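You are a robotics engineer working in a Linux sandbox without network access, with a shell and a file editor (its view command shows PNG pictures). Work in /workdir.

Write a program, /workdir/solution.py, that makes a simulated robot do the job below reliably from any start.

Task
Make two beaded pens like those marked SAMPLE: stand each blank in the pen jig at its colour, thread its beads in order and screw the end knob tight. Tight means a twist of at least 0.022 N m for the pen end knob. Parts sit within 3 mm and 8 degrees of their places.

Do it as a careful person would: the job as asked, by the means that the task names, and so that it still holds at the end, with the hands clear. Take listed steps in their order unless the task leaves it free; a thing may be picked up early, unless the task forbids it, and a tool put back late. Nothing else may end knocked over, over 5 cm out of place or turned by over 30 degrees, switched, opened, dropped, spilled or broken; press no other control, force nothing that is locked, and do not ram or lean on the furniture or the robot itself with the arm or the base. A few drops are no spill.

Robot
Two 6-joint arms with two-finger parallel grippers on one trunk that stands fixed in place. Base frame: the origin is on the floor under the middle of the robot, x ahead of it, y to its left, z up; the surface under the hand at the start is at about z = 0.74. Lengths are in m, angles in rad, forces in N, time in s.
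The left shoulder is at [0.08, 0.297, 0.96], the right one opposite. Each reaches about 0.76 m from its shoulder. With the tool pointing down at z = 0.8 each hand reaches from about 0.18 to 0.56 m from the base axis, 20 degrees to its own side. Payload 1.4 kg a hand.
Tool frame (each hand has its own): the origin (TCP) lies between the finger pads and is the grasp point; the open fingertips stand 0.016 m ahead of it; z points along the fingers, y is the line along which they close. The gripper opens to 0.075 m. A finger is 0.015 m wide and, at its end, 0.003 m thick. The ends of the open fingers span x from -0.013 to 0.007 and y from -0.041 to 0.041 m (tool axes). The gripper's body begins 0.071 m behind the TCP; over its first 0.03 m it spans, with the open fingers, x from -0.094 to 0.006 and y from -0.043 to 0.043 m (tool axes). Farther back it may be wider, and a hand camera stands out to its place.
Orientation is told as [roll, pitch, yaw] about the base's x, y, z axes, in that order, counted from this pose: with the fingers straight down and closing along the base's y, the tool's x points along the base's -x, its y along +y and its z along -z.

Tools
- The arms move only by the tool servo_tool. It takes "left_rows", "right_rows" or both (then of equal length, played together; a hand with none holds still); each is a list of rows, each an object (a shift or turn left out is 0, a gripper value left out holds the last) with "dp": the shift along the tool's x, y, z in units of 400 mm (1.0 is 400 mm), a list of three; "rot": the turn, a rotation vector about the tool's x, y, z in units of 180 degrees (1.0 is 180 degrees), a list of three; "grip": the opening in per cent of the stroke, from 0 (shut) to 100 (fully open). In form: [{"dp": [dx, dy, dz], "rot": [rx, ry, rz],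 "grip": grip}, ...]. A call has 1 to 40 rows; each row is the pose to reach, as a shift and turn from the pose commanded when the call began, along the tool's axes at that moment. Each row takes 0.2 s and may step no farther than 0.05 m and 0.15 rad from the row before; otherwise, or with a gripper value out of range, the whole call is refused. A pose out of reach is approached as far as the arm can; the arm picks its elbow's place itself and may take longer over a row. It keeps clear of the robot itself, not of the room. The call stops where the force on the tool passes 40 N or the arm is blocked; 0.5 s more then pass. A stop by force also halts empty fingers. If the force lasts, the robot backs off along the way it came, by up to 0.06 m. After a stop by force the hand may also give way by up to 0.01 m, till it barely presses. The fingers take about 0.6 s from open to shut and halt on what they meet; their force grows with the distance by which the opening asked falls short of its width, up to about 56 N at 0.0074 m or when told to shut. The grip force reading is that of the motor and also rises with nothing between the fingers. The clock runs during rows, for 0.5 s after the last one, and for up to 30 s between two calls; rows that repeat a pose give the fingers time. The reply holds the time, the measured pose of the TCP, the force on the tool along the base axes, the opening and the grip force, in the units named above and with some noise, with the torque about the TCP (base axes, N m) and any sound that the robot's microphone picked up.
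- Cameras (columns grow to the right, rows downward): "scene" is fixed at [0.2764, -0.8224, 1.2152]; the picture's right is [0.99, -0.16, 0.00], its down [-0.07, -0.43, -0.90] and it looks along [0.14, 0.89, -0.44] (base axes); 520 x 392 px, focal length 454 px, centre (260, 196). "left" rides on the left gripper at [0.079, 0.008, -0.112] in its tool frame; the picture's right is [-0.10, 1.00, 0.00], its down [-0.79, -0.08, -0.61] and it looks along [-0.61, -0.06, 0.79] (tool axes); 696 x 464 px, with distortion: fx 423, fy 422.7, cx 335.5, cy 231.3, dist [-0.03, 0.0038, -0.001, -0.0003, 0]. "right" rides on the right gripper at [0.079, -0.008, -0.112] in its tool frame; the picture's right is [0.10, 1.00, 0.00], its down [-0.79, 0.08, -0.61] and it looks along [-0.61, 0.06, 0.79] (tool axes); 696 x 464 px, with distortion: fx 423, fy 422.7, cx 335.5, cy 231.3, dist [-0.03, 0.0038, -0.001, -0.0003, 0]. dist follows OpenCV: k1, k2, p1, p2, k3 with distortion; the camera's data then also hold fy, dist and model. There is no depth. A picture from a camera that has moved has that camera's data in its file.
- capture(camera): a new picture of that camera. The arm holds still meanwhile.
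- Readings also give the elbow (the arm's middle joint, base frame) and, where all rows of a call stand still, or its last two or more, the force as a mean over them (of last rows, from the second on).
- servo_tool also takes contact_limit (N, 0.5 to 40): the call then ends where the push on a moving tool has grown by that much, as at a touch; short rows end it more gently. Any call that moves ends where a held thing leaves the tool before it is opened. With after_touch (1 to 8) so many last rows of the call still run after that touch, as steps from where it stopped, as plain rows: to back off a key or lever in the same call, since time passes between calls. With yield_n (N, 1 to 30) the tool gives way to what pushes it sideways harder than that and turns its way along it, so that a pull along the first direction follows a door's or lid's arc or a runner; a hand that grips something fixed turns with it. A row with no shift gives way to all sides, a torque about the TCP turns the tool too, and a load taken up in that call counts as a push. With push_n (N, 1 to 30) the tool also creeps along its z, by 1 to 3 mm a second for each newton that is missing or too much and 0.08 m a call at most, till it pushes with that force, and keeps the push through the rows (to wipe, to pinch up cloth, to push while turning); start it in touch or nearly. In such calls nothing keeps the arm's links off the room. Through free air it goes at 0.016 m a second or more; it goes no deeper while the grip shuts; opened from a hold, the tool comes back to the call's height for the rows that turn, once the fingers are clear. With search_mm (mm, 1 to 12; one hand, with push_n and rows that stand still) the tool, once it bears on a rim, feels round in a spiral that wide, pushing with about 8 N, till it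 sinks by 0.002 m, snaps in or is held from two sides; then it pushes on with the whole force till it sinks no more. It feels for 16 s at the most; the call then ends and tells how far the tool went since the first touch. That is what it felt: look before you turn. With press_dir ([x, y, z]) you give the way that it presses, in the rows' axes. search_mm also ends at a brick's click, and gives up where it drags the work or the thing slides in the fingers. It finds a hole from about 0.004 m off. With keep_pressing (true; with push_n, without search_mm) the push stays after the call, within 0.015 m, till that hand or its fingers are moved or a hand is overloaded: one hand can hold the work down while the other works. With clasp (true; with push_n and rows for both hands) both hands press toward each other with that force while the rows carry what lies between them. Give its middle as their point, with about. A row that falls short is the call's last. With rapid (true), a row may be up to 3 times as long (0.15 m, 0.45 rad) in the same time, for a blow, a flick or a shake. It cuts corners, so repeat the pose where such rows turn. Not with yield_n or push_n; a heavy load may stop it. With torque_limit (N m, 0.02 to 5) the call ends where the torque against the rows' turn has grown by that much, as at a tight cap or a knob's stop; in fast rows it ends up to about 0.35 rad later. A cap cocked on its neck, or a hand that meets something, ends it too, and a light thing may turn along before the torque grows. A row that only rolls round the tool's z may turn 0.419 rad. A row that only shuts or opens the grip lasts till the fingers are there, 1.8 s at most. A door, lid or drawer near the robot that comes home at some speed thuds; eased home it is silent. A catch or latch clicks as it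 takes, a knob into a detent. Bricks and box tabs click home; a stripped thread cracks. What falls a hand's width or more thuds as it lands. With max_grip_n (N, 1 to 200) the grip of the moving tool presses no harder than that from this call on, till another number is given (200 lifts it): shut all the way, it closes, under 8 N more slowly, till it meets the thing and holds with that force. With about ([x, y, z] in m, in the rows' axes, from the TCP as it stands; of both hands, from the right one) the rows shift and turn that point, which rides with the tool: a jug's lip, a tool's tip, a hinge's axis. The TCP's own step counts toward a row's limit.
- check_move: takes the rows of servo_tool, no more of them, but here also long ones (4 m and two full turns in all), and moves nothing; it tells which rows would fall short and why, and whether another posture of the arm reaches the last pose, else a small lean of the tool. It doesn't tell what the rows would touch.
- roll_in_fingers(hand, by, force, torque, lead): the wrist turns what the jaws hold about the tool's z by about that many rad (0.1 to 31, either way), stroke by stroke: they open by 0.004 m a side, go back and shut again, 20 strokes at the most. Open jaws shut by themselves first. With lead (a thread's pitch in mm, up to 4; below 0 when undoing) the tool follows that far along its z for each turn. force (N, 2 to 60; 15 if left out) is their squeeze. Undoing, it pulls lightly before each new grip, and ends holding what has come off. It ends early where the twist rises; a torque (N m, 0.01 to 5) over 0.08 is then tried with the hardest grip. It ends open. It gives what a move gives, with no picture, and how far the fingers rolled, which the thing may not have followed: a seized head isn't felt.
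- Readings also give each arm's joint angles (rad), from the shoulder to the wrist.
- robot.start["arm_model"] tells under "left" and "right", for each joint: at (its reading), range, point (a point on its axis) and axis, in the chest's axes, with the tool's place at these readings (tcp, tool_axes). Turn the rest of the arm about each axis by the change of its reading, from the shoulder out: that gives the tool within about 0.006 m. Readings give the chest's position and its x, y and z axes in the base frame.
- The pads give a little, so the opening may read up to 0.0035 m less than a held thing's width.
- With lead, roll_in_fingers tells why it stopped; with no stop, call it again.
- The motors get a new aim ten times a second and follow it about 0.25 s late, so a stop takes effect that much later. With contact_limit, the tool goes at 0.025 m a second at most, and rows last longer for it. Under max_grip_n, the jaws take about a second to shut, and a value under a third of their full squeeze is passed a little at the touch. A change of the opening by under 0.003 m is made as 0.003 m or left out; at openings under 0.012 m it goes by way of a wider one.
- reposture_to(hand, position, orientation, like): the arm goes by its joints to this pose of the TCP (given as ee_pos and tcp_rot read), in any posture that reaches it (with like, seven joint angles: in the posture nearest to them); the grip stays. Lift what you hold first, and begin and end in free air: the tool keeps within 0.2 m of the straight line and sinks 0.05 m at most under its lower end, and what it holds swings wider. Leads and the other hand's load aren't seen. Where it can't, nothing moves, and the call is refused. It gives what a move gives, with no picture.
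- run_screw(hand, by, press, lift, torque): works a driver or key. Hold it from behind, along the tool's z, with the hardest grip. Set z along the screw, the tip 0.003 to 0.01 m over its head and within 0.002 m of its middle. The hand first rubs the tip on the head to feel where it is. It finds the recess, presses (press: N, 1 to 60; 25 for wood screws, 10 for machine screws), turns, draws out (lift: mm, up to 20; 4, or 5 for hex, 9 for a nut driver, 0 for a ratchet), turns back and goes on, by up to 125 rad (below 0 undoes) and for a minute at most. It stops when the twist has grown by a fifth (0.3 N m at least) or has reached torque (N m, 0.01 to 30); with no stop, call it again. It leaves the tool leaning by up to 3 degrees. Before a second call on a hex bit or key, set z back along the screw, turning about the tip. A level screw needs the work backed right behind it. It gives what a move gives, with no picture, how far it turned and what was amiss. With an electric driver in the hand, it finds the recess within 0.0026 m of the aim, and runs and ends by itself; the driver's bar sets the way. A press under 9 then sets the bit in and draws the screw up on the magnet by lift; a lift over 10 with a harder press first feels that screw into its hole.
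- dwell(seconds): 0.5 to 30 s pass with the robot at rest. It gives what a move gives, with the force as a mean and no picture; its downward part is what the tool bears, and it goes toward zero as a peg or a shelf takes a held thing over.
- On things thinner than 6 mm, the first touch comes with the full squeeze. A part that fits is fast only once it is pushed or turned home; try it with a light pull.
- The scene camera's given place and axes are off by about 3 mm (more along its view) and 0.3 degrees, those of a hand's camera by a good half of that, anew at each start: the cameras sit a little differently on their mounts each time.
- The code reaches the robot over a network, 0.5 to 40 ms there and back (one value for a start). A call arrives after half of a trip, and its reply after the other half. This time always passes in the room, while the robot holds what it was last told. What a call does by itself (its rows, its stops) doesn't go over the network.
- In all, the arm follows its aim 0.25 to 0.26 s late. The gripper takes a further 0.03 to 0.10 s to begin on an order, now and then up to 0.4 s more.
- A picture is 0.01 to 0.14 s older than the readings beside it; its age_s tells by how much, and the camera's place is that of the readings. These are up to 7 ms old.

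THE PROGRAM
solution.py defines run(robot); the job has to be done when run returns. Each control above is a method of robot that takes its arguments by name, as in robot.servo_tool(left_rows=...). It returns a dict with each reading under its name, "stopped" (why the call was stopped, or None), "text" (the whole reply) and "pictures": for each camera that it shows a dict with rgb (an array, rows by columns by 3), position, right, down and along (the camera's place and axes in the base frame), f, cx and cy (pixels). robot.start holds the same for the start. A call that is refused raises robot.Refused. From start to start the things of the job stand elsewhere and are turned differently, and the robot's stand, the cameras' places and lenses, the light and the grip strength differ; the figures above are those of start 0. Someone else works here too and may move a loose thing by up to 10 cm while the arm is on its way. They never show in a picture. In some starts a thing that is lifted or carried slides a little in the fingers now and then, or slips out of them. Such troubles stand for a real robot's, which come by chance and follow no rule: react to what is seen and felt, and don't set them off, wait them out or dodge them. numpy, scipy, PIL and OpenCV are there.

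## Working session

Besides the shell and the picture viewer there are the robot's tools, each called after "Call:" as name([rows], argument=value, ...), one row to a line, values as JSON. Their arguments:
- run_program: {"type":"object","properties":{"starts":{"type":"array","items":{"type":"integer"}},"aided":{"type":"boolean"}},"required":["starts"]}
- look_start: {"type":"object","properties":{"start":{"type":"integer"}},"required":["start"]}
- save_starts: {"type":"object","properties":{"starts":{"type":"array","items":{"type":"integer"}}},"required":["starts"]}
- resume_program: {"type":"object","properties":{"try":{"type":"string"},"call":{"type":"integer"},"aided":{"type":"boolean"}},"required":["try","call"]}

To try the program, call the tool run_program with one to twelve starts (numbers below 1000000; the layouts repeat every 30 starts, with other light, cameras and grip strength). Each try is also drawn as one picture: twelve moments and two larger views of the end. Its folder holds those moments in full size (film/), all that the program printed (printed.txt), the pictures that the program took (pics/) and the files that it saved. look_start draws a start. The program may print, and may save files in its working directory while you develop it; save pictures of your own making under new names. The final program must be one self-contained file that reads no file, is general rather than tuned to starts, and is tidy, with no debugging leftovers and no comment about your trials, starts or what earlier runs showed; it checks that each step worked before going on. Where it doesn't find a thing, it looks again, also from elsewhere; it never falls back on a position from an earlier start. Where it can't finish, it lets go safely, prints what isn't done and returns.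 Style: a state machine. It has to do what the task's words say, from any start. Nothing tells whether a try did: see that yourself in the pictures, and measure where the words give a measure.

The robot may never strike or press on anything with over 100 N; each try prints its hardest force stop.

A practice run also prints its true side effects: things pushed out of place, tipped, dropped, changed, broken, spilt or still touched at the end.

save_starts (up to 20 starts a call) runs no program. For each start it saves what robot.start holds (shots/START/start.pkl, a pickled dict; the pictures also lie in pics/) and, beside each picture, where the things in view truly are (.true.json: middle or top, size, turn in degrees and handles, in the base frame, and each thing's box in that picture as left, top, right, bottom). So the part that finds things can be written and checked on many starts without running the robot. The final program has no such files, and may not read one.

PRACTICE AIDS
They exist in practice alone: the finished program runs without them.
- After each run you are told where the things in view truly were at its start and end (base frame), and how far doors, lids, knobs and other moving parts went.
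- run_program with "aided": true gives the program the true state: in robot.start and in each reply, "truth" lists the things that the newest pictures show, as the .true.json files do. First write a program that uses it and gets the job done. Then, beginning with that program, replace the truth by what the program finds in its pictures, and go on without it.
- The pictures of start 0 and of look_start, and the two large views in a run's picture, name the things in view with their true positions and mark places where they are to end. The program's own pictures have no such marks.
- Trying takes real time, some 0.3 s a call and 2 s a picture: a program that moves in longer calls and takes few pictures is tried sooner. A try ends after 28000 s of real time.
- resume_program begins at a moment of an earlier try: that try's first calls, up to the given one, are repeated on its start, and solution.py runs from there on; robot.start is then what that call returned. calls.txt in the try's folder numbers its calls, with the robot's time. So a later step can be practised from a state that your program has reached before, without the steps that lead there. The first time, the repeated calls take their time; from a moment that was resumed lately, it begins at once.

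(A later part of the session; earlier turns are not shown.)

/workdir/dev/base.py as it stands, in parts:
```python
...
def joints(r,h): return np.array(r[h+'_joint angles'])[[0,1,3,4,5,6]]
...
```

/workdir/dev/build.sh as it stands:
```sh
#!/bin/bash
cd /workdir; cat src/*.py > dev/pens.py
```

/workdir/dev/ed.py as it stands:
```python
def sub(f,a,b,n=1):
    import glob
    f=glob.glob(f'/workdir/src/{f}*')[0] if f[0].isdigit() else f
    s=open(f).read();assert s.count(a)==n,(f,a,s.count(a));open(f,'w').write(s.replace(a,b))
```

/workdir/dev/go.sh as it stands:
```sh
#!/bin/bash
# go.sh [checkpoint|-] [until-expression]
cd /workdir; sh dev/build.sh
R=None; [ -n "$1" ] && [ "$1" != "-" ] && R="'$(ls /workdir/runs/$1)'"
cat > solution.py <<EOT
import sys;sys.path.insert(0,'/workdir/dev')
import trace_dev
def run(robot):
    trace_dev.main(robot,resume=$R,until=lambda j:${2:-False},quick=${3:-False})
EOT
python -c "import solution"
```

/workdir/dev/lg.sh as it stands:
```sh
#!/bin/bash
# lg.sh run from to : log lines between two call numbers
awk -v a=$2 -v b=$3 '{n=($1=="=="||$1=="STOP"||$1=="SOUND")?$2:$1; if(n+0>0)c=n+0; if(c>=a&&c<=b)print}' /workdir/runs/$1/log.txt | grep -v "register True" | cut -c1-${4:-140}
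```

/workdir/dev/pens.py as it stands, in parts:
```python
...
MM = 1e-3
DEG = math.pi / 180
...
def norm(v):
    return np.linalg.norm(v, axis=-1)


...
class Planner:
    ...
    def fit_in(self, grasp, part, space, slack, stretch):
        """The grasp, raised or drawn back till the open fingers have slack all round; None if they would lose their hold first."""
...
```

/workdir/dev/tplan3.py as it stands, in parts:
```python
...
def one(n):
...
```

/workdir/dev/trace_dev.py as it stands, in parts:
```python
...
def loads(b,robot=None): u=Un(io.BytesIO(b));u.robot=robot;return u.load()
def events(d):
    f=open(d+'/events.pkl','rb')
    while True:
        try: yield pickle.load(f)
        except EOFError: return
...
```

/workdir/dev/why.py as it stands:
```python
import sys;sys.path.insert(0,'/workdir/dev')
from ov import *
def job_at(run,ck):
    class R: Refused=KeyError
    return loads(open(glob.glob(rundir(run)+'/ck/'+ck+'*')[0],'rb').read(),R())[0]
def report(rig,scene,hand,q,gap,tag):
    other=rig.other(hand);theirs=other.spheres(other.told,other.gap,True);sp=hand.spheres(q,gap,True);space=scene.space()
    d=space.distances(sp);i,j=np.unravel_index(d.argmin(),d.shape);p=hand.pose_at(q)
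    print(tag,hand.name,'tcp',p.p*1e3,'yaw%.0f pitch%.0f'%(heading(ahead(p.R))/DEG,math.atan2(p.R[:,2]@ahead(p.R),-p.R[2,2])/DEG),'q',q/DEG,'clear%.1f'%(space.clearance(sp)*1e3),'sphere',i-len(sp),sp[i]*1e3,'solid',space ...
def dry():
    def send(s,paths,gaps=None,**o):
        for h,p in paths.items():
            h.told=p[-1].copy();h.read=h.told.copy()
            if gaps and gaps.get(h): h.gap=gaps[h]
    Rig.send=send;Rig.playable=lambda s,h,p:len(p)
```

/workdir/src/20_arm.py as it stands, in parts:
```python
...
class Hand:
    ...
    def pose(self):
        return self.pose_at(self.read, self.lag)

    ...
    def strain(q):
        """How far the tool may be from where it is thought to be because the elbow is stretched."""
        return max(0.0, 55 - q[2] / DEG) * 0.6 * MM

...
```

View /workdir/tmp/a.png

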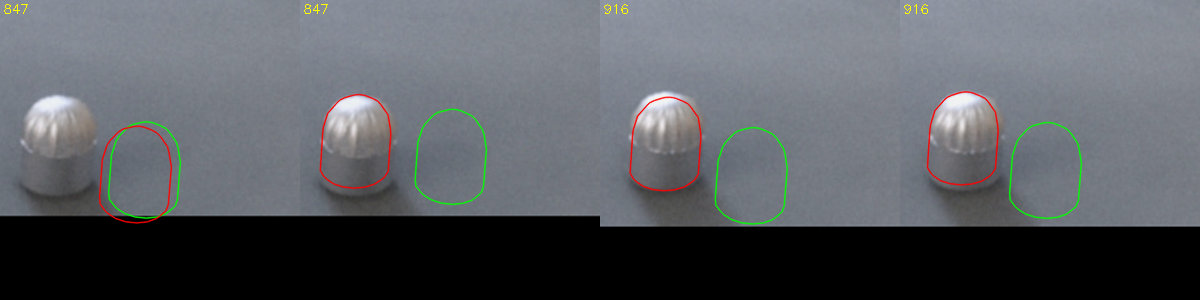

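```bash
cd /workdir/dev; grep -n "def strain" -A8 ../src/20_arm.py; grep -n "def freedom" -A5 ../src/20_arm.py; cat > t1.py <<'EOF'
from why import *
rows=[]
for d in sorted(glob.glob('/workdir/runs/*')):
    if os.path.basename(d)[:3] not in ('039','041','043','049','052') or not os.path.exists(d+'/events.pkl'): continue
    last=-99;h=None
    for c,st,name,b,r in events(d):
        if name=='follow_loose':
            a,k=loads(b);part,views=a[:2];r=loads(r)
            if len(views)==1 and c>last+25:
                if h is None:
                    j=job_at(os.path.basename(d),sorted((os.path.basename(f) for f in glob.glob(d+'/ck/*pick*')))[0]);h={x.name:x for x in j.rig.hands}
                v=views[0];q=v.arms[v.name][0]
                rows.append((h[v.name].strain(q)*1e3,q[2]/DEG,99 if r is None else norm(r.p-part.pose.p)*1e3,os.path.basename(d)[-2:],c,part.kind.name))
            last=c
rows.sort()
a=np.array([r[:3] for r in rows]);print(len(a))
for part in np.array_split(a,10): print('strain %.1f-%.1f elbow %.0f  err med %.1f p90 %.1f'%(part[0,0],part[-1,0],np.median(part[:,1]),np.median(part[:,2]),np.percentile(part[:,2],90)))
for r in rows:
    if r[2]>7 or r in rows[-12:]: print('%.1f %.0f %.1f'%r[:3],*r[3:])
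EOF
python t1.py
```

```text
156:    def strain(q):
157-        """How far the tool may be from where it is thought to be because the elbow is stretched."""
158-        return max(0.0, 55 - q[2] / DEG) * 0.6 * MM
159-
160-    def tool_spheres(self, gap):
161-        fingers = [(FINGER_SPHERES + [0, gap / 2, 0, 0]) * [1, sign, 1, 1] for sign in (-1, 1)]
162-        camera = np.r_[self.mount.apply([0, 0, -0.012]), 0.018]
163-        return np.vstack([*fingers, BODY_SPHERES, camera])
164-
152:    def freedom(q):
153-        return min((q - JOINT_LOW).min(), (JOINT_HIGH - q).min())
154-
155-    @staticmethod
156-    def strain(q):
157-        """How far the tool may be from where it is thought to be because the elbow is stretched."""
479
strain 0.0-0.0 elbow 61  err med 2.1 p90 4.3
strain 0.0-0.0 elbow 71  err med 1.8 p90 4.9
strain 0.0-0.0 elbow 82  err med 2.4 p90 6.7
strain 0.0-0.0 elbow 88  err med 2.0 p90 4.4
strain 0.0-0.0 elbow 97  err med 1.9 p90 5.1
strain 0.0-0.0 elbow 106  err med 1.5 p90 4.6
strain 0.0-0.0 elbow 116  err med 1.8 p90 2.7
strain 0.0-0.0 elbow 123  err med 1.5 p90 2.7
strain 0.0-0.0 elbow 133  err med 1.2 p90 2.7
strain 0.0-17.8 elbow 51  err med 1.9 p90 7.4
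0.0 70 11.4 50 112 teal blank
0.0 70 10.4 97 146 teal blank
0.0 74 7.6 61 107 teal blank
0.0 78 7.0 70 108 teal blank
0.0 79 9.1 39 158 teal blank
0.0 79 8.4 78 105 teal blank
0.0 83 8.5 65 112 teal blank
0.0 86 7.1 49 113 teal blank
0.0 89 10.4 43 139 teal blank
0.0 96 7.6 56 110 teal blank
0.0 102 7.5 44 111 teal blank
0.0 103 99.0 50 585 gold spacer
0.0 115 8.4 45 108 teal blank
0.0 116 8.9 75 114 teal blank
0.0 116 7.1 85 157 cream ball
5.5 46 1.9 62 401 purple cube
5.5 46 7.1 80 282 red book
5.7 45 0.0 34 67 green ball
6.0 45 4.2 85 308 gold spacer
6.3 44 8.0 50 535 red book
7.5 43 0.0 97 66 green ball
8.8 40 2.1 61 300 gold spacer
8.8 40 4.8 76 707 green ball
9.0 40 8.3 55 593 gold spacer
12.5 34 8.1 55 673 gold spacer
15.7 29 99.0 80 916 end knob
17.8 25 99.0 80 847 end knob
```

```bash
cd /workdir; python - <<'EOF'
import sys;sys.path.insert(0,'dev')
from ed import sub
sub('70','''YAW_STEP = 7 * DEG
''','''# Sorts of grasp, the best first: whether it serves to go straight to the jig, the slack around the open fingers,
# how far toward the fingertips the part may lie, and the strain that the arm may have (mm).
GRADES = ((True, 5, 3, 8), (True, 3, 3, 8), (False, 4, 3, 8), (True, 4, 3, 99), (False, 4, 3, 99),
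          (True, 1.5, 4.5, 99), (False, 1.5, 4.5, 99), (True, 0.3, 6, 99), (False, 0.3, 6, 99))
YAW_STEP = 7 * DEG
''')
sub('70','''        for direct, slack, stretch in ((1, 5, 3), (1, 3, 3), (0, 4, 3), (1, 1.5, 4.5), (0, 1.5, 4.5), (1, 0.3, 6), (0, 0.3, 6)):
''','''        for direct, *limits in GRADES:
''')
sub('70','self.fit_in(grasp, part, space, slack * MM, stretch * MM)','self.fit_in(grasp, part, space, *np.multiply(limits, MM))')
sub('70','def fit_in(self, grasp, part, space, slack, stretch):','def fit_in(self, grasp, part, space, slack, stretch, strain):')
sub('70','''        if any(q is None for q in joints):
            return None
        spheres = hand.spheres(joints[0], gap)''','''        if any(q is None for q in joints) or hand.strain(joints[0]) > strain:
            return None
        spheres = hand.spheres(joints[0], gap)''')
sub('70','''        """Unlike grasps of a part, the best first; a roomy one that needs a second grasp is preferred to a very tight direct one."""''','''        """Unlike grasps of a part, the best first."""''')
EOF
sh dev/build.sh; cd dev; cat tplan3.py | head -40; time python tplan3.py 2>&1 | tail -25 | cut -c1-220
```

```text
from why import *
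import tplan,time,json
from multiprocessing import Pool
def scenes():
    out={}
    for n in (0,1,2,5,8,10,11,16,17,18,22,28):
        sc,parts=pickle.load(open(f'/workdir/tmp/scene{n}.pkl','rb'));sc.parts=[Part(tplan.KINDS[k],p,q) for k,p,q in parts];out[n]=sc
    for d in sorted(glob.glob('/workdir/runs/0[2-9]*/ck')):
        run=d.split('/')[-2]
        if run<'028': continue
        f=sorted(glob.glob(d+'/*_choose.pkl'),key=lambda f:int(os.path.basename(f).split('_')[0]))
        if f and int(os.path.basename(f[0]).split('_')[0])<80: out[int(run.split('start')[1])%30]=job_at(run,os.path.basename(f[0])).scene
    return out
REC={n:[tplan.KINDS[k] for k in r] for n,r in tplan.REC.items()}
S=scenes()
def one(n):
    sc=S[n];pl=Planner(tplan.R(),sc);out=[]
    for name,k in [(n_,BLANKS[n_]) for n_ in BLANKS]+[(n_,k) for n_ in REC for k in REC[n_][:-1]]+[(n_,KNOB) for n_ in REC]:
        c=[p for p in sc.parts if p.kind is k]
        if not c: out.append(k.name+' missing');continue
        p=max(c,key=lambda p:p.quality);g=pl.grasp(p,name);sc.parts.remove(p)
        e=g and g.hand.solve(g.pose.shifted(p.pose.p))[2]/DEG
        if not g or e<52 or g.delivery is None: out.append(f'{k.name} {(p.pose.p[:2]*1e3).round()} {tplan.desc(g)} e{e or 0:.0f}')
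        if k.blank: sc.pens[name]=[]
        else: sc.pens[name].append(k)
    return f'{n} '+' | '.join(out)
if __name__=='__main__':
    with Pool(2) as p:
        for l in p.imap(one,[int(a) for a in sys.argv[1:]] or sorted(S)): print(l,flush=True)
4 green ball [547. -18.] NONE e0
5 end knob [483. 191.] l-10/25 g12 z3>RELAY e107
6 red book [537.  92.] l-21/25 g12 z4>RELAY e78
7 gold spacer [ 463. -308.] r-70/20 g12 z5>RELAY e102 | green ball [566. -22.] r45/36 g7 z3>RELAY e61
8 cream ball [ 530. -257.] r0/25 g12 z1>RELAY e96
10 
11 
12 green ball [658. -11.] l-30/50 g14 z1>-34/50 e49
13 purple cube [629. -92.] NONE e0
14 
15 
16 white barrel [577. -83.] r30/25 g12 z1>RELAY e57 | green ball [559.  18.] l90/-30 g12 z2>RELAY e50
17 
18 gold spacer [ 481. -168.] r-80/0 g7 z6>RELAY e85 | white barrel [ 456. -144.] r5/45 g12 z1>RELAY e131
19 cream ball missing | yellow daisy [595. 296.] l-7/25 g12 z1>RELAY e72
20 end knob [531. 188.] r50/50 g14 z1>78/50 e46
21 
22 end knob [490. 219.] l4/25 g12 z1>RELAY e107
23 red book [555. 181.] l-1/25 g12 z4>RELAY e82
24 
25 
26 
27 end knob [492. 180.] l-20/10 g12 z3>RELAY e80
28 end knob [538. 169.] r40/50 g14 z3>79/50 e52
29 
real	1m35.871s
user	3m7.464s
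sys	0m0.062s
```

```bash
cd /workdir; python - <<'EOF'
import sys;sys.path.insert(0,'dev')
from ed import sub
sub('70','''        if any(q is None for q in joints) or hand.strain(joints[0]) > strain:''','''        if any(q is None or hand.strain(q) > strain for q in joints):''')
EOF
sh dev/build.sh; cd dev; python tplan3.py 12 20 28 29 19 13 | cut -c1-200;  cd ..; sh dev/go.sh - "sum(j.setbacks.values())>=8" True
```

```text
12 green ball [658. -11.] l-30/50 g14 z1>-34/50 e49
20 end knob [531. 188.] r50/50 g14 z1>78/50 e46
28 end knob [538. 169.] r40/50 g14 z3>79/50 e52
29 
19 cream ball missing | yellow daisy [595. 296.] l-7/25 g12 z1>RELAY e72
13 purple cube [629. -92.] NONE e0
```

Call:
run_program(starts=[89,117,64,103,79,72,74,77,82,83], aided=true)

```text
start 89: the program ran to its end; ended at 1162 s after 953 calls; force stops 0; side effects: none; picture: runs/055_start89/film.png
truly, at the start (base frame, m): pink pen blank middle [0.698, 0.137, 0.827], turned -112.0 degrees; cream ball bead middle [0.459, -0.181, 0.756], turned -89.0 degrees; gold spacer bead middle [0.412, -0.227, 0.752], turned -89.0 degrees; red book bead middle [0.57, 0.277, 0.759], turned -88.0 degrees; gold spacer bead middle [0.543, -0.014, 0.75], turned 16.0 degrees; pink ball bead middle [0.463, 0.22, 0.748], turned 135.0 degrees; teal pen blank middle [0.72, 0.192, 0.827], turned -112.0 degrees; purple cube bead middle [0.572, 0.231, 0.755], turned -88.0 degrees; yellow daisy bead middle [0.46, -0.227, 0.753], turned -89.0 degrees; white barrel bead middle [0.438, -0.006, 0.75], turned -120.0 degrees; gold spacer bead middle [0.41, -0.135, 0.752], turned -89.0 degrees; green ball bead middle [0.546, 0.178, 0.756], turned -52.0 degrees; pen end knob middle [0.568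, 0.323, 0.756], turned -88.0 degrees; pen end knob middle [0.524, 0.229, 0.756], turned -88.0 degrees; orange cube bead middle [0.411, -0.181, 0.755], turned -89.0 degrees; bead board middle [0.435, -0.158, 0.746], turned -89.0 degrees
truly, at the end (base frame, m): pink pen blank middle [0.547, 0.095, 0.828], turned -130.0 degrees; cream ball bead middle [0.547, 0.095, 0.842], turned -77.0 degrees; gold spacer bead middle [0.545, 0.095, 0.884], turned -120.0 degrees; red book bead middle [0.546, 0.095, 0.869], turned -120.0 degrees; gold spacer bead middle [0.546, 0.023, 0.884], turned -38.0 degrees; pink ball bead middle [0.545, 0.095, 0.896], turned 117.0 degrees; teal pen blank middle [0.547, 0.024, 0.828], turned -103.0 degrees; purple cube bead middle [0.547, 0.024, 0.841], turned -116.0 degrees; yellow daisy bead middle [0.546, 0.023, 0.854], turned -106.0 degrees; white barrel bead middle [0.546, 0.023, 0.869], turned -101.0 degrees; gold spacer bead middle [0.546, 0.095, 0.854], turned -77.0 degrees; green ball bead middle [0.546, 0.023, 0.896], turned 63.0 degrees; pen end knob middle [0.546, 0.022, 0.916], turned 179.0 degrees; pen end knob middle [0.545, 0.095, 0.916], turned -156.0 degrees; orange cube bead middle [0.41, -0.18, 0.755], turned -89.0 degrees; blue ball bead middle [0.518, 0.321, 0.756], turned -88.0 degrees
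inspect: no gold spacer is in view
SUM calls 953 t 1161 real 1302 pens {'pink': 6, 'teal': 6} tight {'pink', 'teal'} setbacks ["577:inspect('teal', 3)"]

start 117: the program ran to its end; ended at 1153 s after 950 calls; force stops 0; side effects: none; picture: runs/055_start117/film.png
truly, at the start (base frame, m): pink pen blank middle [0.677, 0.014, 0.827], turned -63.0 degrees; cream ball bead middle [0.583, -0.277, 0.748], turned 33.0 degrees; gold spacer bead middle [0.395, -0.488, 0.744], turned 44.0 degrees; red book bead middle [0.486, 0.131, 0.759], turned -83.0 degrees; gold spacer bead middle [0.507, -0.281, 0.752], turned -90.0 degrees; pink ball bead middle [0.443, -0.031, 0.748], turned 22.0 degrees; teal pen blank middle [0.649, 0.068, 0.827], turned -63.0 degrees; purple cube bead middle [0.51, 0.081, 0.755], turned 71.0 degrees; yellow daisy bead middle [0.565, -0.468, 0.745], turned 10.0 degrees; white barrel bead middle [0.344, -0.299, 0.75], turned -156.0 degrees; gold spacer bead middle [0.483, -0.325, 0.752], turned -9.0 degrees; green ball bead middle [0.582, -0.091, 0.748], turned -16.0 degrees; pen end knob middle [0.491, 0.18, 0.756], turned -152.0 degrees; pen end knob middle [0.452, 0.071, 0.756], turned -77.0 degrees; blue ball bead middle [0.433, 0.171, 0.756], turned -83.0 degrees; bead board middle [0.465, 0.105, 0.746], turned -83.0 degrees
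truly, at the end (base frame, m): pink pen blank middle [0.499, -0.106, 0.828], turned -77.0 degrees; cream ball bead middle [0.499, -0.106, 0.842], turned 39.0 degrees; gold spacer bead middle [0.496, -0.174, 0.884], turned 84.0 degrees; red book bead middle [0.499, -0.106, 0.869], turned -144.0 degrees; gold spacer bead middle [0.499, -0.107, 0.854], turned -40.0 degrees; pink ball bead middle [0.5, -0.107, 0.896], turned -12.0 degrees; teal pen blank middle [0.497, -0.175, 0.828], turned -84.0 degrees; purple cube bead middle [0.496, -0.174, 0.841], turned 14.0 degrees; yellow daisy bead middle [0.497, -0.174, 0.854], turned 40.0 degrees; white barrel bead middle [0.496, -0.174, 0.869], turned -145.0 degrees; gold spacer bead middle [0.5, -0.107, 0.884], turned -3.0 degrees; green ball bead middle [0.496, -0.174, 0.896], turned -73.0 degrees; pen end knob middle [0.5, -0.107, 0.916], turned 87.0 degrees; pen end knob middle [0.495, -0.174, 0.916], turned -118.0 degrees; letter r block middle [0.453, 0.355, 0.752], turned -85.0 degrees; letter l block middle [0.453, 0.295, 0.752], turned -94.0 degrees
pick: the fingers did not close on the end knob as expected
SUM calls 950 t 1152 real 1239 pens {'pink': 6, 'teal': 6} tight {'pink', 'teal'} setbacks ["654:pick('pink', 5)", "860:set_down('pink', 5)"]

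start 64: the program ran to its end; ended at 1028 s after 827 calls; force stops 0; side effects: none; picture: runs/055_start64/film.png
truly, at the start (base frame, m): pink pen blank middle [0.669, 0.016, 0.827], turned -90.0 degrees; cream ball bead middle [0.479, -0.351, 0.748], turned -167.0 degrees; gold spacer bead middle [0.387, -0.251, 0.752], turned -69.0 degrees; red book bead middle [0.547, 0.19, 0.751], turned 151.0 degrees; gold spacer bead middle [0.634, -0.061, 0.744], turned -39.0 degrees; pink ball bead middle [0.377, -0.011, 0.748], turned 175.0 degrees; teal pen blank middle [0.669, 0.076, 0.827], turned -90.0 degrees; purple cube bead middle [0.512, 0.099, 0.747], turned -95.0 degrees; yellow daisy bead middle [0.59, -0.35, 0.745], turned 135.0 degrees; white barrel bead middle [0.491, -0.164, 0.75], turned -12.0 degrees; gold spacer bead middle [0.354, -0.165, 0.752], turned -69.0 degrees; pen end knob middle [0.427, 0.272, 0.756], turned -76.0 degrees; pen end knob middle [0.402, 0.171, 0.756], turned -76.0 degrees; blue ball bead middle [0.381, 0.261, 0.756], turned -76.0 degrees; bead board middle [0.42, 0.199, 0.746], turned -76.0 degrees; orange cube bead middle [0.37, -0.208, 0.755], turned -69.0 degrees
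truly, at the end (base frame, m): pink pen blank middle [0.498, -0.005, 0.828], turned -105.0 degrees; cream ball bead middle [0.499, -0.005, 0.842], turned -138.0 degrees; gold spacer bead middle [0.496, -0.073, 0.884], turned -37.0 degrees; red book bead middle [0.499, -0.005, 0.869], turned 137.0 degrees; gold spacer bead middle [0.499, -0.004, 0.884], turned -36.0 degrees; pink ball bead middle [0.499, -0.004, 0.896], turned 165.0 degrees; teal pen blank middle [0.497, -0.074, 0.828], turned -84.0 degrees; purple cube bead middle [0.496, -0.074, 0.841], turned -140.0 degrees; yellow daisy bead middle [0.497, -0.073, 0.854], turned 154.0 degrees; white barrel bead middle [0.496, -0.073, 0.869], turned -30.0 degrees; gold spacer bead middle [0.499, -0.005, 0.854], turned -64.0 degrees; green ball bead middle [0.496, -0.073, 0.896], turned -30.0 degrees; pen end knob middle [0.495, -0.073, 0.916], turned -174.0 degrees; pen end knob middle [0.499, -0.005, 0.915], turned 141.0 degrees; blue ball bead middle [0.38, 0.259, 0.756], turned -77.0 degrees; orange cube bead middle [0.37, -0.208, 0.755], turned -69.0 degrees

SUM calls 827 t 1027 real 1226 pens {'pink': 6, 'teal': 6} tight {'teal', 'pink'} setbacks ["78:set_down('teal', 4)"]

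start 103: the program ran to its end; ended at 1026 s after 847 calls; force stops 0; side effects: none; picture: runs/055_start103/film.png
truly, at the start (base frame, m): pink pen blank middle [0.672, 0.008, 0.827], turned -122.0 degrees; cream ball bead middle [0.415, -0.303, 0.756], turned -95.0 degrees; gold spacer bead middle [0.363, -0.344, 0.752], turned -95.0 degrees; red book bead middle [0.436, 0.011, 0.746], turned -72.0 degrees; gold spacer bead middle [0.593, -0.208, 0.744], turned 89.0 degrees; pink ball bead middle [0.484, -0.004, 0.748], turned 105.0 degrees; teal pen blank middle [0.704, 0.058, 0.827], turned -122.0 degrees; purple cube bead middle [0.631, -0.092, 0.747], turned 8.0 degrees; yellow daisy bead middle [0.42, -0.509, 0.745], turned -28.0 degrees; white barrel bead middle [0.437, -0.155, 0.75], turned -6.0 degrees; gold spacer bead middle [0.371, -0.253, 0.752], turned -95.0 degrees; green ball bead middle [0.573, -0.035, 0.748], turned 143.0 degrees; pen end knob middle [0.486, 0.07, 0.748], turned 117.0 degrees; pen end knob middle [0.336, -0.044, 0.756], turned -94.0 degrees; blue ball bead middle [0.344, 0.048, 0.756], turned -94.0 degrees; orange cube bead middle [0.367, -0.299, 0.755], turned -95.0 degrees
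truly, at the end (base frame, m): pink pen blank middle [0.497, -0.106, 0.828], turned -128.0 degrees; cream ball bead middle [0.496, -0.105, 0.842], turned -74.0 degrees; gold spacer bead middle [0.501, -0.176, 0.884], turned -131.0 degrees; red book bead middle [0.496, -0.107, 0.869], turned -133.0 degrees; gold spacer bead middle [0.496, -0.107, 0.884], turned 102.0 degrees; pink ball bead middle [0.495, -0.107, 0.896], turned 98.0 degrees; teal pen blank middle [0.499, -0.175, 0.828], turned -103.0 degrees; purple cube bead middle [0.5, -0.175, 0.841], turned 22.0 degrees; yellow daisy bead middle [0.5, -0.175, 0.854], turned 16.0 degrees; white barrel bead middle [0.5, -0.176, 0.869], turned -1.0 degrees; gold spacer bead middle [0.497, -0.106, 0.854], turned -83.0 degrees; green ball bead middle [0.501, -0.175, 0.896], turned 138.0 degrees; pen end knob middle [0.501, -0.175, 0.916], turned 31.0 degrees; pen end knob middle [0.495, -0.106, 0.915], turned 112.0 degrees; orange cube bead middle [0.366, -0.298, 0.755], turned -95.0 degrees; bead board middle [0.392, -0.278, 0.746], turned -95.0 degrees

SUM calls 847 t 1026 real 1170 pens {'pink': 6, 'teal': 6} tight {'teal', 'pink'} setbacks ["77:set_down('teal', 0)"]

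start 79: the program ran to its end; ended at 1021 s after 815 calls; force stops 0; side effects: none; picture: runs/055_start79/film.png
truly, at the start (base frame, m): pink pen blank middle [0.653, 0.046, 0.827], turned -92.0 degrees; cream ball bead middle [0.54, -0.396, 0.756], turned 158.0 degrees; gold spacer bead middle [0.425, -0.479, 0.744], turned 128.0 degrees; red book bead middle [0.507, 0.093, 0.759], turned -90.0 degrees; gold spacer bead middle [0.428, -0.195, 0.744], turned -166.0 degrees; pink ball bead middle [0.348, -0.095, 0.748], turned 163.0 degrees; teal pen blank middle [0.655, 0.106, 0.827], turned -92.0 degrees; purple cube bead middle [0.507, 0.047, 0.755], turned -90.0 degrees; yellow daisy bead middle [0.383, -0.411, 0.745], turned -154.0 degrees; white barrel bead middle [0.405, -0.159, 0.75], turned 130.0 degrees; gold spacer bead middle [0.482, -0.344, 0.752], turned -88.0 degrees; green ball bead middle [0.566, -0.042, 0.748], turned 138.0 degrees; pen end knob middle [0.507, 0.139, 0.756], turned -90.0 degrees; pen end knob middle [0.459, 0.047, 0.756], turned -90.0 degrees; blue ball bead middle [0.459, 0.139, 0.756], turned -90.0 degrees; letter f block middle [0.453, 0.235, 0.752], turned -95.0 degrees
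truly, at the end (base frame, m): pink pen blank middle [0.497, -0.104, 0.828], turned -104.0 degrees; cream ball bead middle [0.497, -0.105, 0.842], turned -173.0 degrees; gold spacer bead middle [0.5, -0.174, 0.884], turned 173.0 degrees; red book bead middle [0.496, -0.103, 0.869], turned -134.0 degrees; gold spacer bead middle [0.496, -0.104, 0.854], turned -171.0 degrees; pink ball bead middle [0.496, -0.104, 0.896], turned 141.0 degrees; teal pen blank middle [0.499, -0.175, 0.828], turned -130.0 degrees; purple cube bead middle [0.499, -0.174, 0.841], turned -73.0 degrees; yellow daisy bead middle [0.499, -0.174, 0.854], turned -119.0 degrees; white barrel bead middle [0.499, -0.174, 0.869], turned 125.0 degrees; gold spacer bead middle [0.496, -0.104, 0.884], turned -60.0 degrees; green ball bead middle [0.5, -0.174, 0.896], turned 132.0 degrees; pen end knob middle [0.5, -0.174, 0.916], turned -171.0 degrees; pen end knob middle [0.495, -0.104, 0.915], turned 132.0 degrees; letter l block middle [0.453, 0.295, 0.752], turned -94.0 degrees; letter f block middle [0.453, 0.235, 0.752], turned -95.0 degrees

SUM calls 815 t 1020 real 1142 pens {'pink': 6, 'teal': 6} tight {'pink', 'teal'} setbacks []

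start 72: the program ran to its end; ended at 1061 s after 878 calls; force stops 0; side effects: none; picture: runs/055_start72/film.png
truly, at the start (base frame, m): pink pen blank middle [0.634, 0.143, 0.827], turned -65.0 degrees; cream ball bead middle [0.504, -0.304, 0.756], turned 12.0 degrees; gold spacer bead middle [0.459, -0.319, 0.752], turned -90.0 degrees; red book bead middle [0.414, 0.176, 0.759], turned -77.0 degrees; gold spacer bead middle [0.534, -0.142, 0.744], turned 119.0 degrees; pink ball bead middle [0.435, 0.002, 0.748], turned 63.0 degrees; teal pen blank middle [0.609, 0.198, 0.827], turned -65.0 degrees; purple cube bead middle [0.424, 0.132, 0.755], turned -77.0 degrees; yellow daisy bead middle [0.363, -0.356, 0.745], turned -117.0 degrees; white barrel bead middle [0.404, -0.145, 0.75], turned 64.0 degrees; gold spacer bead middle [0.459, -0.227, 0.752], turned -90.0 degrees; green ball bead middle [0.663, -0.01, 0.748], turned 134.0 degrees; pen end knob middle [0.492, 0.138, 0.748], turned -10.0 degrees; pen end knob middle [0.377, 0.121, 0.756], turned -77.0 degrees; blue ball bead middle [0.356, 0.21, 0.756], turned -77.0 degrees; bead board middle [0.395, 0.149, 0.746], turned -77.0 degrees
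truly, at the end (base frame, m): pink pen blank middle [0.497, -0.006, 0.828], turned -125.0 degrees; cream ball bead middle [0.496, -0.005, 0.842], turned 38.0 degrees; gold spacer bead middle [0.496, -0.078, 0.884], turned -116.0 degrees; red book bead middle [0.495, -0.006, 0.869], turned -118.0 degrees; gold spacer bead middle [0.495, -0.006, 0.884], turned 116.0 degrees; pink ball bead middle [0.495, -0.006, 0.896], turned 46.0 degrees; teal pen blank middle [0.497, -0.076, 0.828], turned -58.0 degrees; purple cube bead middle [0.496, -0.077, 0.841], turned -74.0 degrees; yellow daisy bead middle [0.496, -0.077, 0.854], turned -82.0 degrees; white barrel bead middle [0.496, -0.078, 0.869], turned 71.0 degrees; gold spacer bead middle [0.496, -0.006, 0.854], turned -73.0 degrees; green ball bead middle [0.495, -0.078, 0.896], turned 130.0 degrees; pen end knob middle [0.495, -0.078, 0.916], turned -116.0 degrees; pen end knob middle [0.495, -0.007, 0.915], turned 131.0 degrees; blue ball bead middle [0.356, 0.209, 0.756], turned -77.0 degrees; letter f block middle [0.453, 0.335, 0.752], turned -95.0 degrees

SUM calls 878 t 1061 real 1194 pens {'pink': 6, 'teal': 6} tight {'teal', 'pink'} setbacks []

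start 74: the program ran to its end; ended at 1195 s after 1058 calls; force stops 0; side effects: none; picture: runs/055_start74/film.png
truly, at the start (base frame, m): pink pen blank middle [0.692, 0.05, 0.827], turned -71.0 degrees; cream ball bead middle [0.494, -0.258, 0.756], turned -18.0 degrees; gold spacer bead middle [0.444, -0.298, 0.752], turned 135.0 degrees; red book bead middle [0.495, 0.266, 0.759], turned -86.0 degrees; gold spacer bead middle [0.625, -0.047, 0.744], turned 138.0 degrees; pink ball bead middle [0.341, 0.086, 0.748], turned 91.0 degrees; teal pen blank middle [0.673, 0.106, 0.827], turned -71.0 degrees; purple cube bead middle [0.498, 0.22, 0.755], turned -86.0 degrees; yellow daisy bead middle [0.487, -0.3, 0.753], turned -117.0 degrees; white barrel bead middle [0.318, -0.036, 0.75], turned -55.0 degrees; gold spacer bead middle [0.5, -0.193, 0.752], turned -77.0 degrees; green ball bead middle [0.597, 0.022, 0.748], turned 66.0 degrees; pen end knob middle [0.492, 0.312, 0.756], turned -86.0 degrees; pen end knob middle [0.451, 0.217, 0.756], turned -86.0 degrees; blue ball bead middle [0.444, 0.308, 0.756], turned -86.0 degrees; bead board middle [0.473, 0.241, 0.746], turned -86.0 degrees
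truly, at the end (base frame, m): pink pen blank middle [0.497, 0.046, 0.828], turned -58.0 degrees; cream ball bead middle [0.497, 0.047, 0.842], turned 19.0 degrees; gold spacer bead middle [0.499, -0.024, 0.884], turned 132.0 degrees; red book bead middle [0.496, 0.047, 0.869], turned -115.0 degrees; gold spacer bead middle [0.496, 0.048, 0.884], turned 164.0 degrees; pink ball bead middle [0.496, 0.048, 0.896], turned 102.0 degrees; teal pen blank middle [0.498, -0.025, 0.828], turned -87.0 degrees; purple cube bead middle [0.499, -0.024, 0.841], turned -165.0 degrees; yellow daisy bead middle [0.498, -0.024, 0.854], turned -117.0 degrees; white barrel bead middle [0.499, -0.024, 0.869], turned -100.0 degrees; gold spacer bead middle [0.496, 0.047, 0.854], turned -42.0 degrees; green ball bead middle [0.498, -0.024, 0.896], turned 37.0 degrees; pen end knob middle [0.498, -0.024, 0.916], turned -158.0 degrees; pen end knob middle [0.495, 0.048, 0.915], turned 127.0 degrees; blue ball bead middle [0.443, 0.309, 0.756], turned -86.0 degrees; letter f block middle [0.453, 0.385, 0.752], turned -95.0 degrees
thread: the red book does not go on the rod
SUM calls 1058 t 1194 real 1380 pens {'pink': 6, 'teal': 6} tight {'teal', 'pink'} setbacks ["273:thread('pink', 2)"]

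start 77: the program ran to its end; ended at 959 s after 814 calls; force stops 0; side effects: none; picture: runs/055_start77/film.png
truly, at the start (base frame, m): pink pen blank middle [0.695, -0.042, 0.827], turned -106.0 degrees; cream ball bead middle [0.601, -0.409, 0.748], turned -134.0 degrees; gold spacer bead middle [0.476, -0.483, 0.744], turned -180.0 degrees; red book bead middle [0.549, 0.004, 0.751], turned 8.0 degrees; gold spacer bead middle [0.626, -0.175, 0.744], turned -5.0 degrees; pink ball bead middle [0.39, -0.061, 0.748], turned 81.0 degrees; teal pen blank middle [0.711, 0.016, 0.827], turned -106.0 degrees; purple cube bead middle [0.485, 0.123, 0.747], turned -148.0 degrees; yellow daisy bead middle [0.532, -0.483, 0.745], turned 87.0 degrees; white barrel bead middle [0.348, -0.163, 0.75], turned 75.0 degrees; gold spacer bead middle [0.459, -0.327, 0.752], turned -90.0 degrees; green ball bead middle [0.487, 0.039, 0.756], turned -52.0 degrees; pen end knob middle [0.412, 0.178, 0.756], turned -59.0 degrees; pen end knob middle [0.418, 0.074, 0.756], turned -59.0 degrees; blue ball bead middle [0.371, 0.153, 0.756], turned -59.0 degrees; bead board middle [0.427, 0.106, 0.746], turned -59.0 degrees
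truly, at the end (base frame, m): pink pen blank middle [0.497, -0.105, 0.828], turned -108.0 degrees; cream ball bead middle [0.497, -0.105, 0.842], turned -82.0 degrees; gold spacer bead middle [0.498, -0.105, 0.854], turned -127.0 degrees; red book bead middle [0.497, -0.106, 0.869], turned 20.0 degrees; gold spacer bead middle [0.497, -0.106, 0.884], turned -5.0 degrees; pink ball bead middle [0.497, -0.106, 0.896], turned 62.0 degrees; teal pen blank middle [0.497, -0.176, 0.828], turned -114.0 degrees; purple cube bead middle [0.497, -0.176, 0.841], turned -8.0 degrees; yellow daisy bead middle [0.497, -0.176, 0.854], turned 119.0 degrees; white barrel bead middle [0.497, -0.176, 0.869], turned 54.0 degrees; gold spacer bead middle [0.496, -0.176, 0.884], turned -78.0 degrees; green ball bead middle [0.496, -0.177, 0.896], turned -81.0 degrees; pen end knob middle [0.497, -0.105, 0.915], turned 133.0 degrees; pen end knob middle [0.496, -0.176, 0.916], turned -162.0 degrees; letter r block middle [0.453, 0.355, 0.752], turned -85.0 degrees; orange cube bead middle [0.459, -0.373, 0.755], turned -90.0 degrees

SUM calls 814 t 959 real 1128 pens {'pink': 6, 'teal': 6} tight {'teal', 'pink'} setbacks []

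start 82: the program ran to its end; ended at 1140 s after 934 calls; force stops 0; side effects: none; picture: runs/055_start82/film.png
truly, at the start (base frame, m): pink pen blank middle [0.602, -0.005, 0.827], turned -73.0 degrees; cream ball bead middle [0.523, -0.382, 0.756], turned -45.0 degrees; gold spacer bead middle [0.41, -0.256, 0.744], turned 86.0 degrees; red book bead middle [0.438, 0.179, 0.759], turned -76.0 degrees; gold spacer bead middle [0.577, -0.289, 0.744], turned -62.0 degrees; pink ball bead middle [0.429, -0.043, 0.748], turned -64.0 degrees; teal pen blank middle [0.585, 0.052, 0.827], turned -73.0 degrees; purple cube bead middle [0.449, 0.134, 0.755], turned -76.0 degrees; yellow daisy bead middle [0.542, -0.438, 0.753], turned -160.0 degrees; white barrel bead middle [0.42, -0.158, 0.75], turned 138.0 degrees; gold spacer bead middle [0.486, -0.323, 0.752], turned -97.0 degrees; green ball bead middle [0.426, 0.017, 0.748], turned -133.0 degrees; pen end knob middle [0.491, 0.218, 0.747], turned -83.0 degrees; pen end knob middle [0.402, 0.122, 0.756], turned -76.0 degrees; blue ball bead middle [0.38, 0.212, 0.756], turned -76.0 degrees; bead board middle [0.42, 0.15, 0.746], turned -76.0 degrees
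truly, at the end (base frame, m): pink pen blank middle [0.497, -0.056, 0.828], turned -77.0 degrees; cream ball bead middle [0.496, -0.056, 0.842], turned 24.0 degrees; gold spacer bead middle [0.496, -0.056, 0.854], turned 103.0 degrees; red book bead middle [0.496, -0.057, 0.869], turned -138.0 degrees; gold spacer bead middle [0.496, -0.057, 0.884], turned -36.0 degrees; pink ball bead middle [0.496, -0.057, 0.896], turned -66.0 degrees; teal pen blank middle [0.497, -0.125, 0.828], turned -85.0 degrees; purple cube bead middle [0.496, -0.125, 0.841], turned -74.0 degrees; yellow daisy bead middle [0.496, -0.125, 0.854], turned -119.0 degrees; white barrel bead middle [0.496, -0.126, 0.869], turned 137.0 degrees; gold spacer bead middle [0.495, -0.125, 0.884], turned -78.0 degrees; green ball bead middle [0.495, -0.126, 0.896], turned -154.0 degrees; pen end knob middle [0.495, -0.126, 0.916], turned -117.0 degrees; pen end knob middle [0.495, -0.057, 0.916], turned 174.0 degrees; blue ball bead middle [0.379, 0.21, 0.756], turned -76.0 degrees; letter l block middle [0.453, 0.345, 0.752], turned -94.0 degrees
inspect: the cream ball is no longer where it was
SUM calls 934 t 1140 real 1264 pens {'pink': 6, 'teal': 6} tight {'pink', 'teal'} setbacks ["146:inspect('pink', 0)", "734:set_down('pink', 5)"]

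start 83: the program ran to its end; ended at 1010 s after 824 calls; force stops 0; side effects: none; picture: runs/055_start83/film.png
truly, at the start (base frame, m): pink pen blank middle [0.681, 0.001, 0.827], turned -63.0 degrees; cream ball bead middle [0.492, -0.388, 0.756], turned -69.0 degrees; gold spacer bead middle [0.463, -0.448, 0.752], turned -69.0 degrees; red book bead middle [0.556, 0.178, 0.746], turned -93.0 degrees; gold spacer bead middle [0.424, -0.205, 0.744], turned 106.0 degrees; pink ball bead middle [0.429, -0.041, 0.748], turned 62.0 degrees; teal pen blank middle [0.654, 0.055, 0.827], turned -63.0 degrees; purple cube bead middle [0.513, 0.059, 0.755], turned 122.0 degrees; yellow daisy bead middle [0.508, -0.431, 0.753], turned -69.0 degrees; white barrel bead middle [0.386, -0.155, 0.75], turned 153.0 degrees; gold spacer bead middle [0.43, -0.362, 0.752], turned -69.0 degrees; green ball bead middle [0.579, -0.048, 0.748], turned 62.0 degrees; pen end knob middle [0.498, 0.167, 0.756], turned -72.0 degrees; pen end knob middle [0.476, 0.085, 0.756], turned 160.0 degrees; blue ball bead middle [0.452, 0.153, 0.756], turned -72.0 degrees; letter f block middle [0.453, 0.235, 0.752], turned -95.0 degrees
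truly, at the end (base frame, m): pink pen blank middle [0.497, -0.105, 0.828], turned -70.0 degrees; cream ball bead middle [0.497, -0.105, 0.842], turned -37.0 degrees; gold spacer bead middle [0.498, -0.173, 0.884], turned -9.0 degrees; red book bead middle [0.497, -0.105, 0.869], turned -94.0 degrees; gold spacer bead middle [0.497, -0.106, 0.854], turned 122.0 degrees; pink ball bead middle [0.497, -0.106, 0.896], turned 46.0 degrees; teal pen blank middle [0.498, -0.174, 0.828], turned -79.0 degrees; purple cube bead middle [0.498, -0.174, 0.841], turned 108.0 degrees; yellow daisy bead middle [0.498, -0.173, 0.854], turned -32.0 degrees; white barrel bead middle [0.498, -0.173, 0.869], turned 150.0 degrees; gold spacer bead middle [0.497, -0.106, 0.884], turned -37.0 degrees; green ball bead middle [0.497, -0.172, 0.896], turned 75.0 degrees; pen end knob middle [0.497, -0.173, 0.916], turned -174.0 degrees; pen end knob middle [0.496, -0.106, 0.915], turned 20.0 degrees; letter r block middle [0.453, 0.355, 0.752], turned -85.0 degrees; letter l block middle [0.453, 0.295, 0.752], turned -94.0 degrees

SUM calls 824 t 1009 real 1138 pens {'pink': 6, 'teal': 6} tight {'pink', 'teal'} setbacks ["263:set_down('pink', 2)"]
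```

```bash
cd /workdir; for r in runs/055*; do echo -n "$(basename $r): "; awk '/^== /{if(s!="")printf "%s%d ", s, n; s=""; if($3=="thread")s="t"; if($3=="start_knob")s="K"; if($3=="pick")s="p"; if($3=="stand")s="S"; n=0; next} (s=="t"||s=="K")&&/find_tip/{n++} s=="p"&&/ grip /{n++} s=="S"&&/find_marks/{n++}' $r/log.txt | sed 's/p1 //g'; echo; done; sh dev/lg.sh 055_start74 250 345 130 | grep -v "None\|settle" | head -70
```

```text
055_start103: S2 S3 t3 t4 t4 t4 t3 t3 t4 t3 t3 t4 K3 K2 
055_start117: S2 S3 t3 t4 t4 t4 t3 t3 t3 t3 t3 t3 p3 p2 K2 K2 
055_start64: S2 S2 t4 t4 t3 t3 t3 t5 t3 t3 t3 t3 K2 K3 
055_start72: S2 S2 t4 t3 t5 t3 t9 t4 t3 t3 t3 t5 K2 K2 
055_start74: S2 S2 t3 t4 t26 t22 t5 t3 t3 t3 t3 t3 t3 K4 K5 
055_start77: S2 S2 t3 t4 t4 t4 t3 t4 t4 t3 t4 t3 K3 K2 
055_start79: S2 S1 t3 t4 t3 t3 t3 t3 t3 t3 t3 t3 K2 K2 
055_start82: S2 S2 t4 t3 t5 t3 t4 t3 t3 t3 t4 t3 K4 K3 
055_start83: S2 S2 t3 t3 t3 t3 t3 t5 t3 t4 t4 t3 K2 K2 
055_start89: S1 S2 t3 t3 t3 t4 t3 t3 t3 t3 t3 t3 K4 K2 
   251 shows_part pink 1 True
== 251 inspect ('pink', 2) t299 real385
   259 locate red book q1.81 at[495.6 266.2 757.4] tilt0 e[ 0.6  0.2 -1.6] T0
== 259 pick ('pink', 2) t311 real393
   grasp left 4/25 g14 z4>-30/25
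   263 follow_loose d[-0.5 -0.5  1.1] e[ 0.1 -0.3 -0.6] T0
   265 follow_loose d[-0.8 -0.4  0.2] e[-0.2 -0.2 -1.4] T0
   269 follow_loose d[-0.  -0.3  0.3] e[-0.2 -0.4 -1.1] T0
   271 grip 17.6 F15.8 z761.8
   273 follow_held n1 q2.61 seen0.57 loc[ 2.8 -0.1 12.5] tilt0.3 e[ 0.9 -1.  -0.5] T0
== 273 thread ('pink', 2) t324 real404
   282 follow_held n2 q2.44 seen0.57 loc[ 3.1 -0.1 12.2] tilt0.4 e[ 2.2 -0.9 -1.1] T1
   282 find_tip q1.57 d[-0.3  0.2 -1.7] at[497.4  44.2 908.3] foot[ 1.7  0.  17.9]
   288 follow_held n2 q2.36 seen0.58 loc[ 3.1 -0.  12.3] tilt0.1 e[1.6 0.4 0.3] T1
   288 find_tip q1.36 d[-1.3  1.2  0. ] at[496.1  45.4 908.3] foot[ 1.5 -1.1  3. ]
   292 follow_held n2 q2.42 seen0.57 loc[ 3.  -0.1 12.4] tilt0.2 e[ 1.9 -0.1 -0. ] T1
   292 find_tip q1.42 d[-1.5  1.   0. ] at[494.5  46.4 908.3] foot[ 1.4 -1.5  3.7]
   298 follow_held n2 q2.45 seen0.57 loc[ 3.5  0.  11.6] tilt0.2 e[ 1.7 -0.7 -1. ] T1
   298 find_tip q1.40 d[ 2.3 -1.9  0. ] at[496.8  44.5 908.3] foot[-2.7  2.2  4.3]
   301 follow_held n2 q2.02 seen0.57 loc[ 3.4  0.1 11.7] tilt2.0 e[1.2 0.7 0.4] T2
   301 find_tip q1.58 d[ 1.  -0.6  0. ] at[497.9  44.  908.3] foot[ 1.7 -0.4  1.1]
   305 follow_held n2 q2.37 seen0.56 loc[ 3.4  0.  11.7] tilt0.3 e[1.6 0.1 0.3] T1
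   305 find_tip q1.59 d[ 2.  -1.7 -1.1] at[498.9  42.9 908.9] foot[-2.2  2.3 14.4]
   313 follow_held n2 q2.42 seen0.56 loc[ 3.3 -0.  12. ] tilt0.2 e[ 1.7 -0.2 -0.4] T1
   313 find_tip q1.50 d[-0.4  0.7  0. ] at[498.5  43.5 908.9] foot[ 0.4 -0.9  2.6]
   319 follow_held n2 q2.38 seen0.57 loc[ 3.5  0.  11.6] tilt0.2 e[ 1.1 -0.  -0.3] T1
   319 find_tip q1.55 d[ 2.6 -1.   0. ] at[501.1  42.5 908.9] foot[-3.2  1.6  4.1]
   325 follow_held n2 q2.35 seen0.57 loc[ 3.5 -0.  11.6] tilt0.1 e[ 0.9  0.5 -0.1] T1
   325 find_tip q1.53 d[0.3 0.4 0. ] at[501.4  43.  908.9] foot[-0.5 -0.5  4.1]
   328 follow_held n2 q2.07 seen0.56 loc[ 3.4 -0.  11.6] tilt0.1 e[ 1.2  0.3 -0.1] T1
   328 find_tip q1.54 d[-2.9  1.9  0. ] at[498.4  44.9 908.9] foot[ 2.8 -2.5 -7. ]
   332 follow_held n2 q2.34 seen0.58 loc[ 3.3 -0.  11.7] tilt0.3 e[ 1.1  1.  -0.2] T1
   332 find_tip q1.50 d[-1.3 -0.3 -0.8] at[500.   42.7 909.2] foot[ 0.1  0.2 11.7]
   339 follow_held n2 q2.34 seen0.58 loc[ 3.4 -0.  11.8] tilt0.1 e[1.2 0.6 0. ] T1
   339 find_tip q1.63 d[-3.2  1.5  0. ] at[496.9  44.2 909.2] foot[ 4.4 -1.7  2. ]
```

```bash
cd /workdir; rm -f tmp/a.png; python dev/ov.py 6 follow_held,find_tip 055_start74:270-305
```

```text
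(no output)
```

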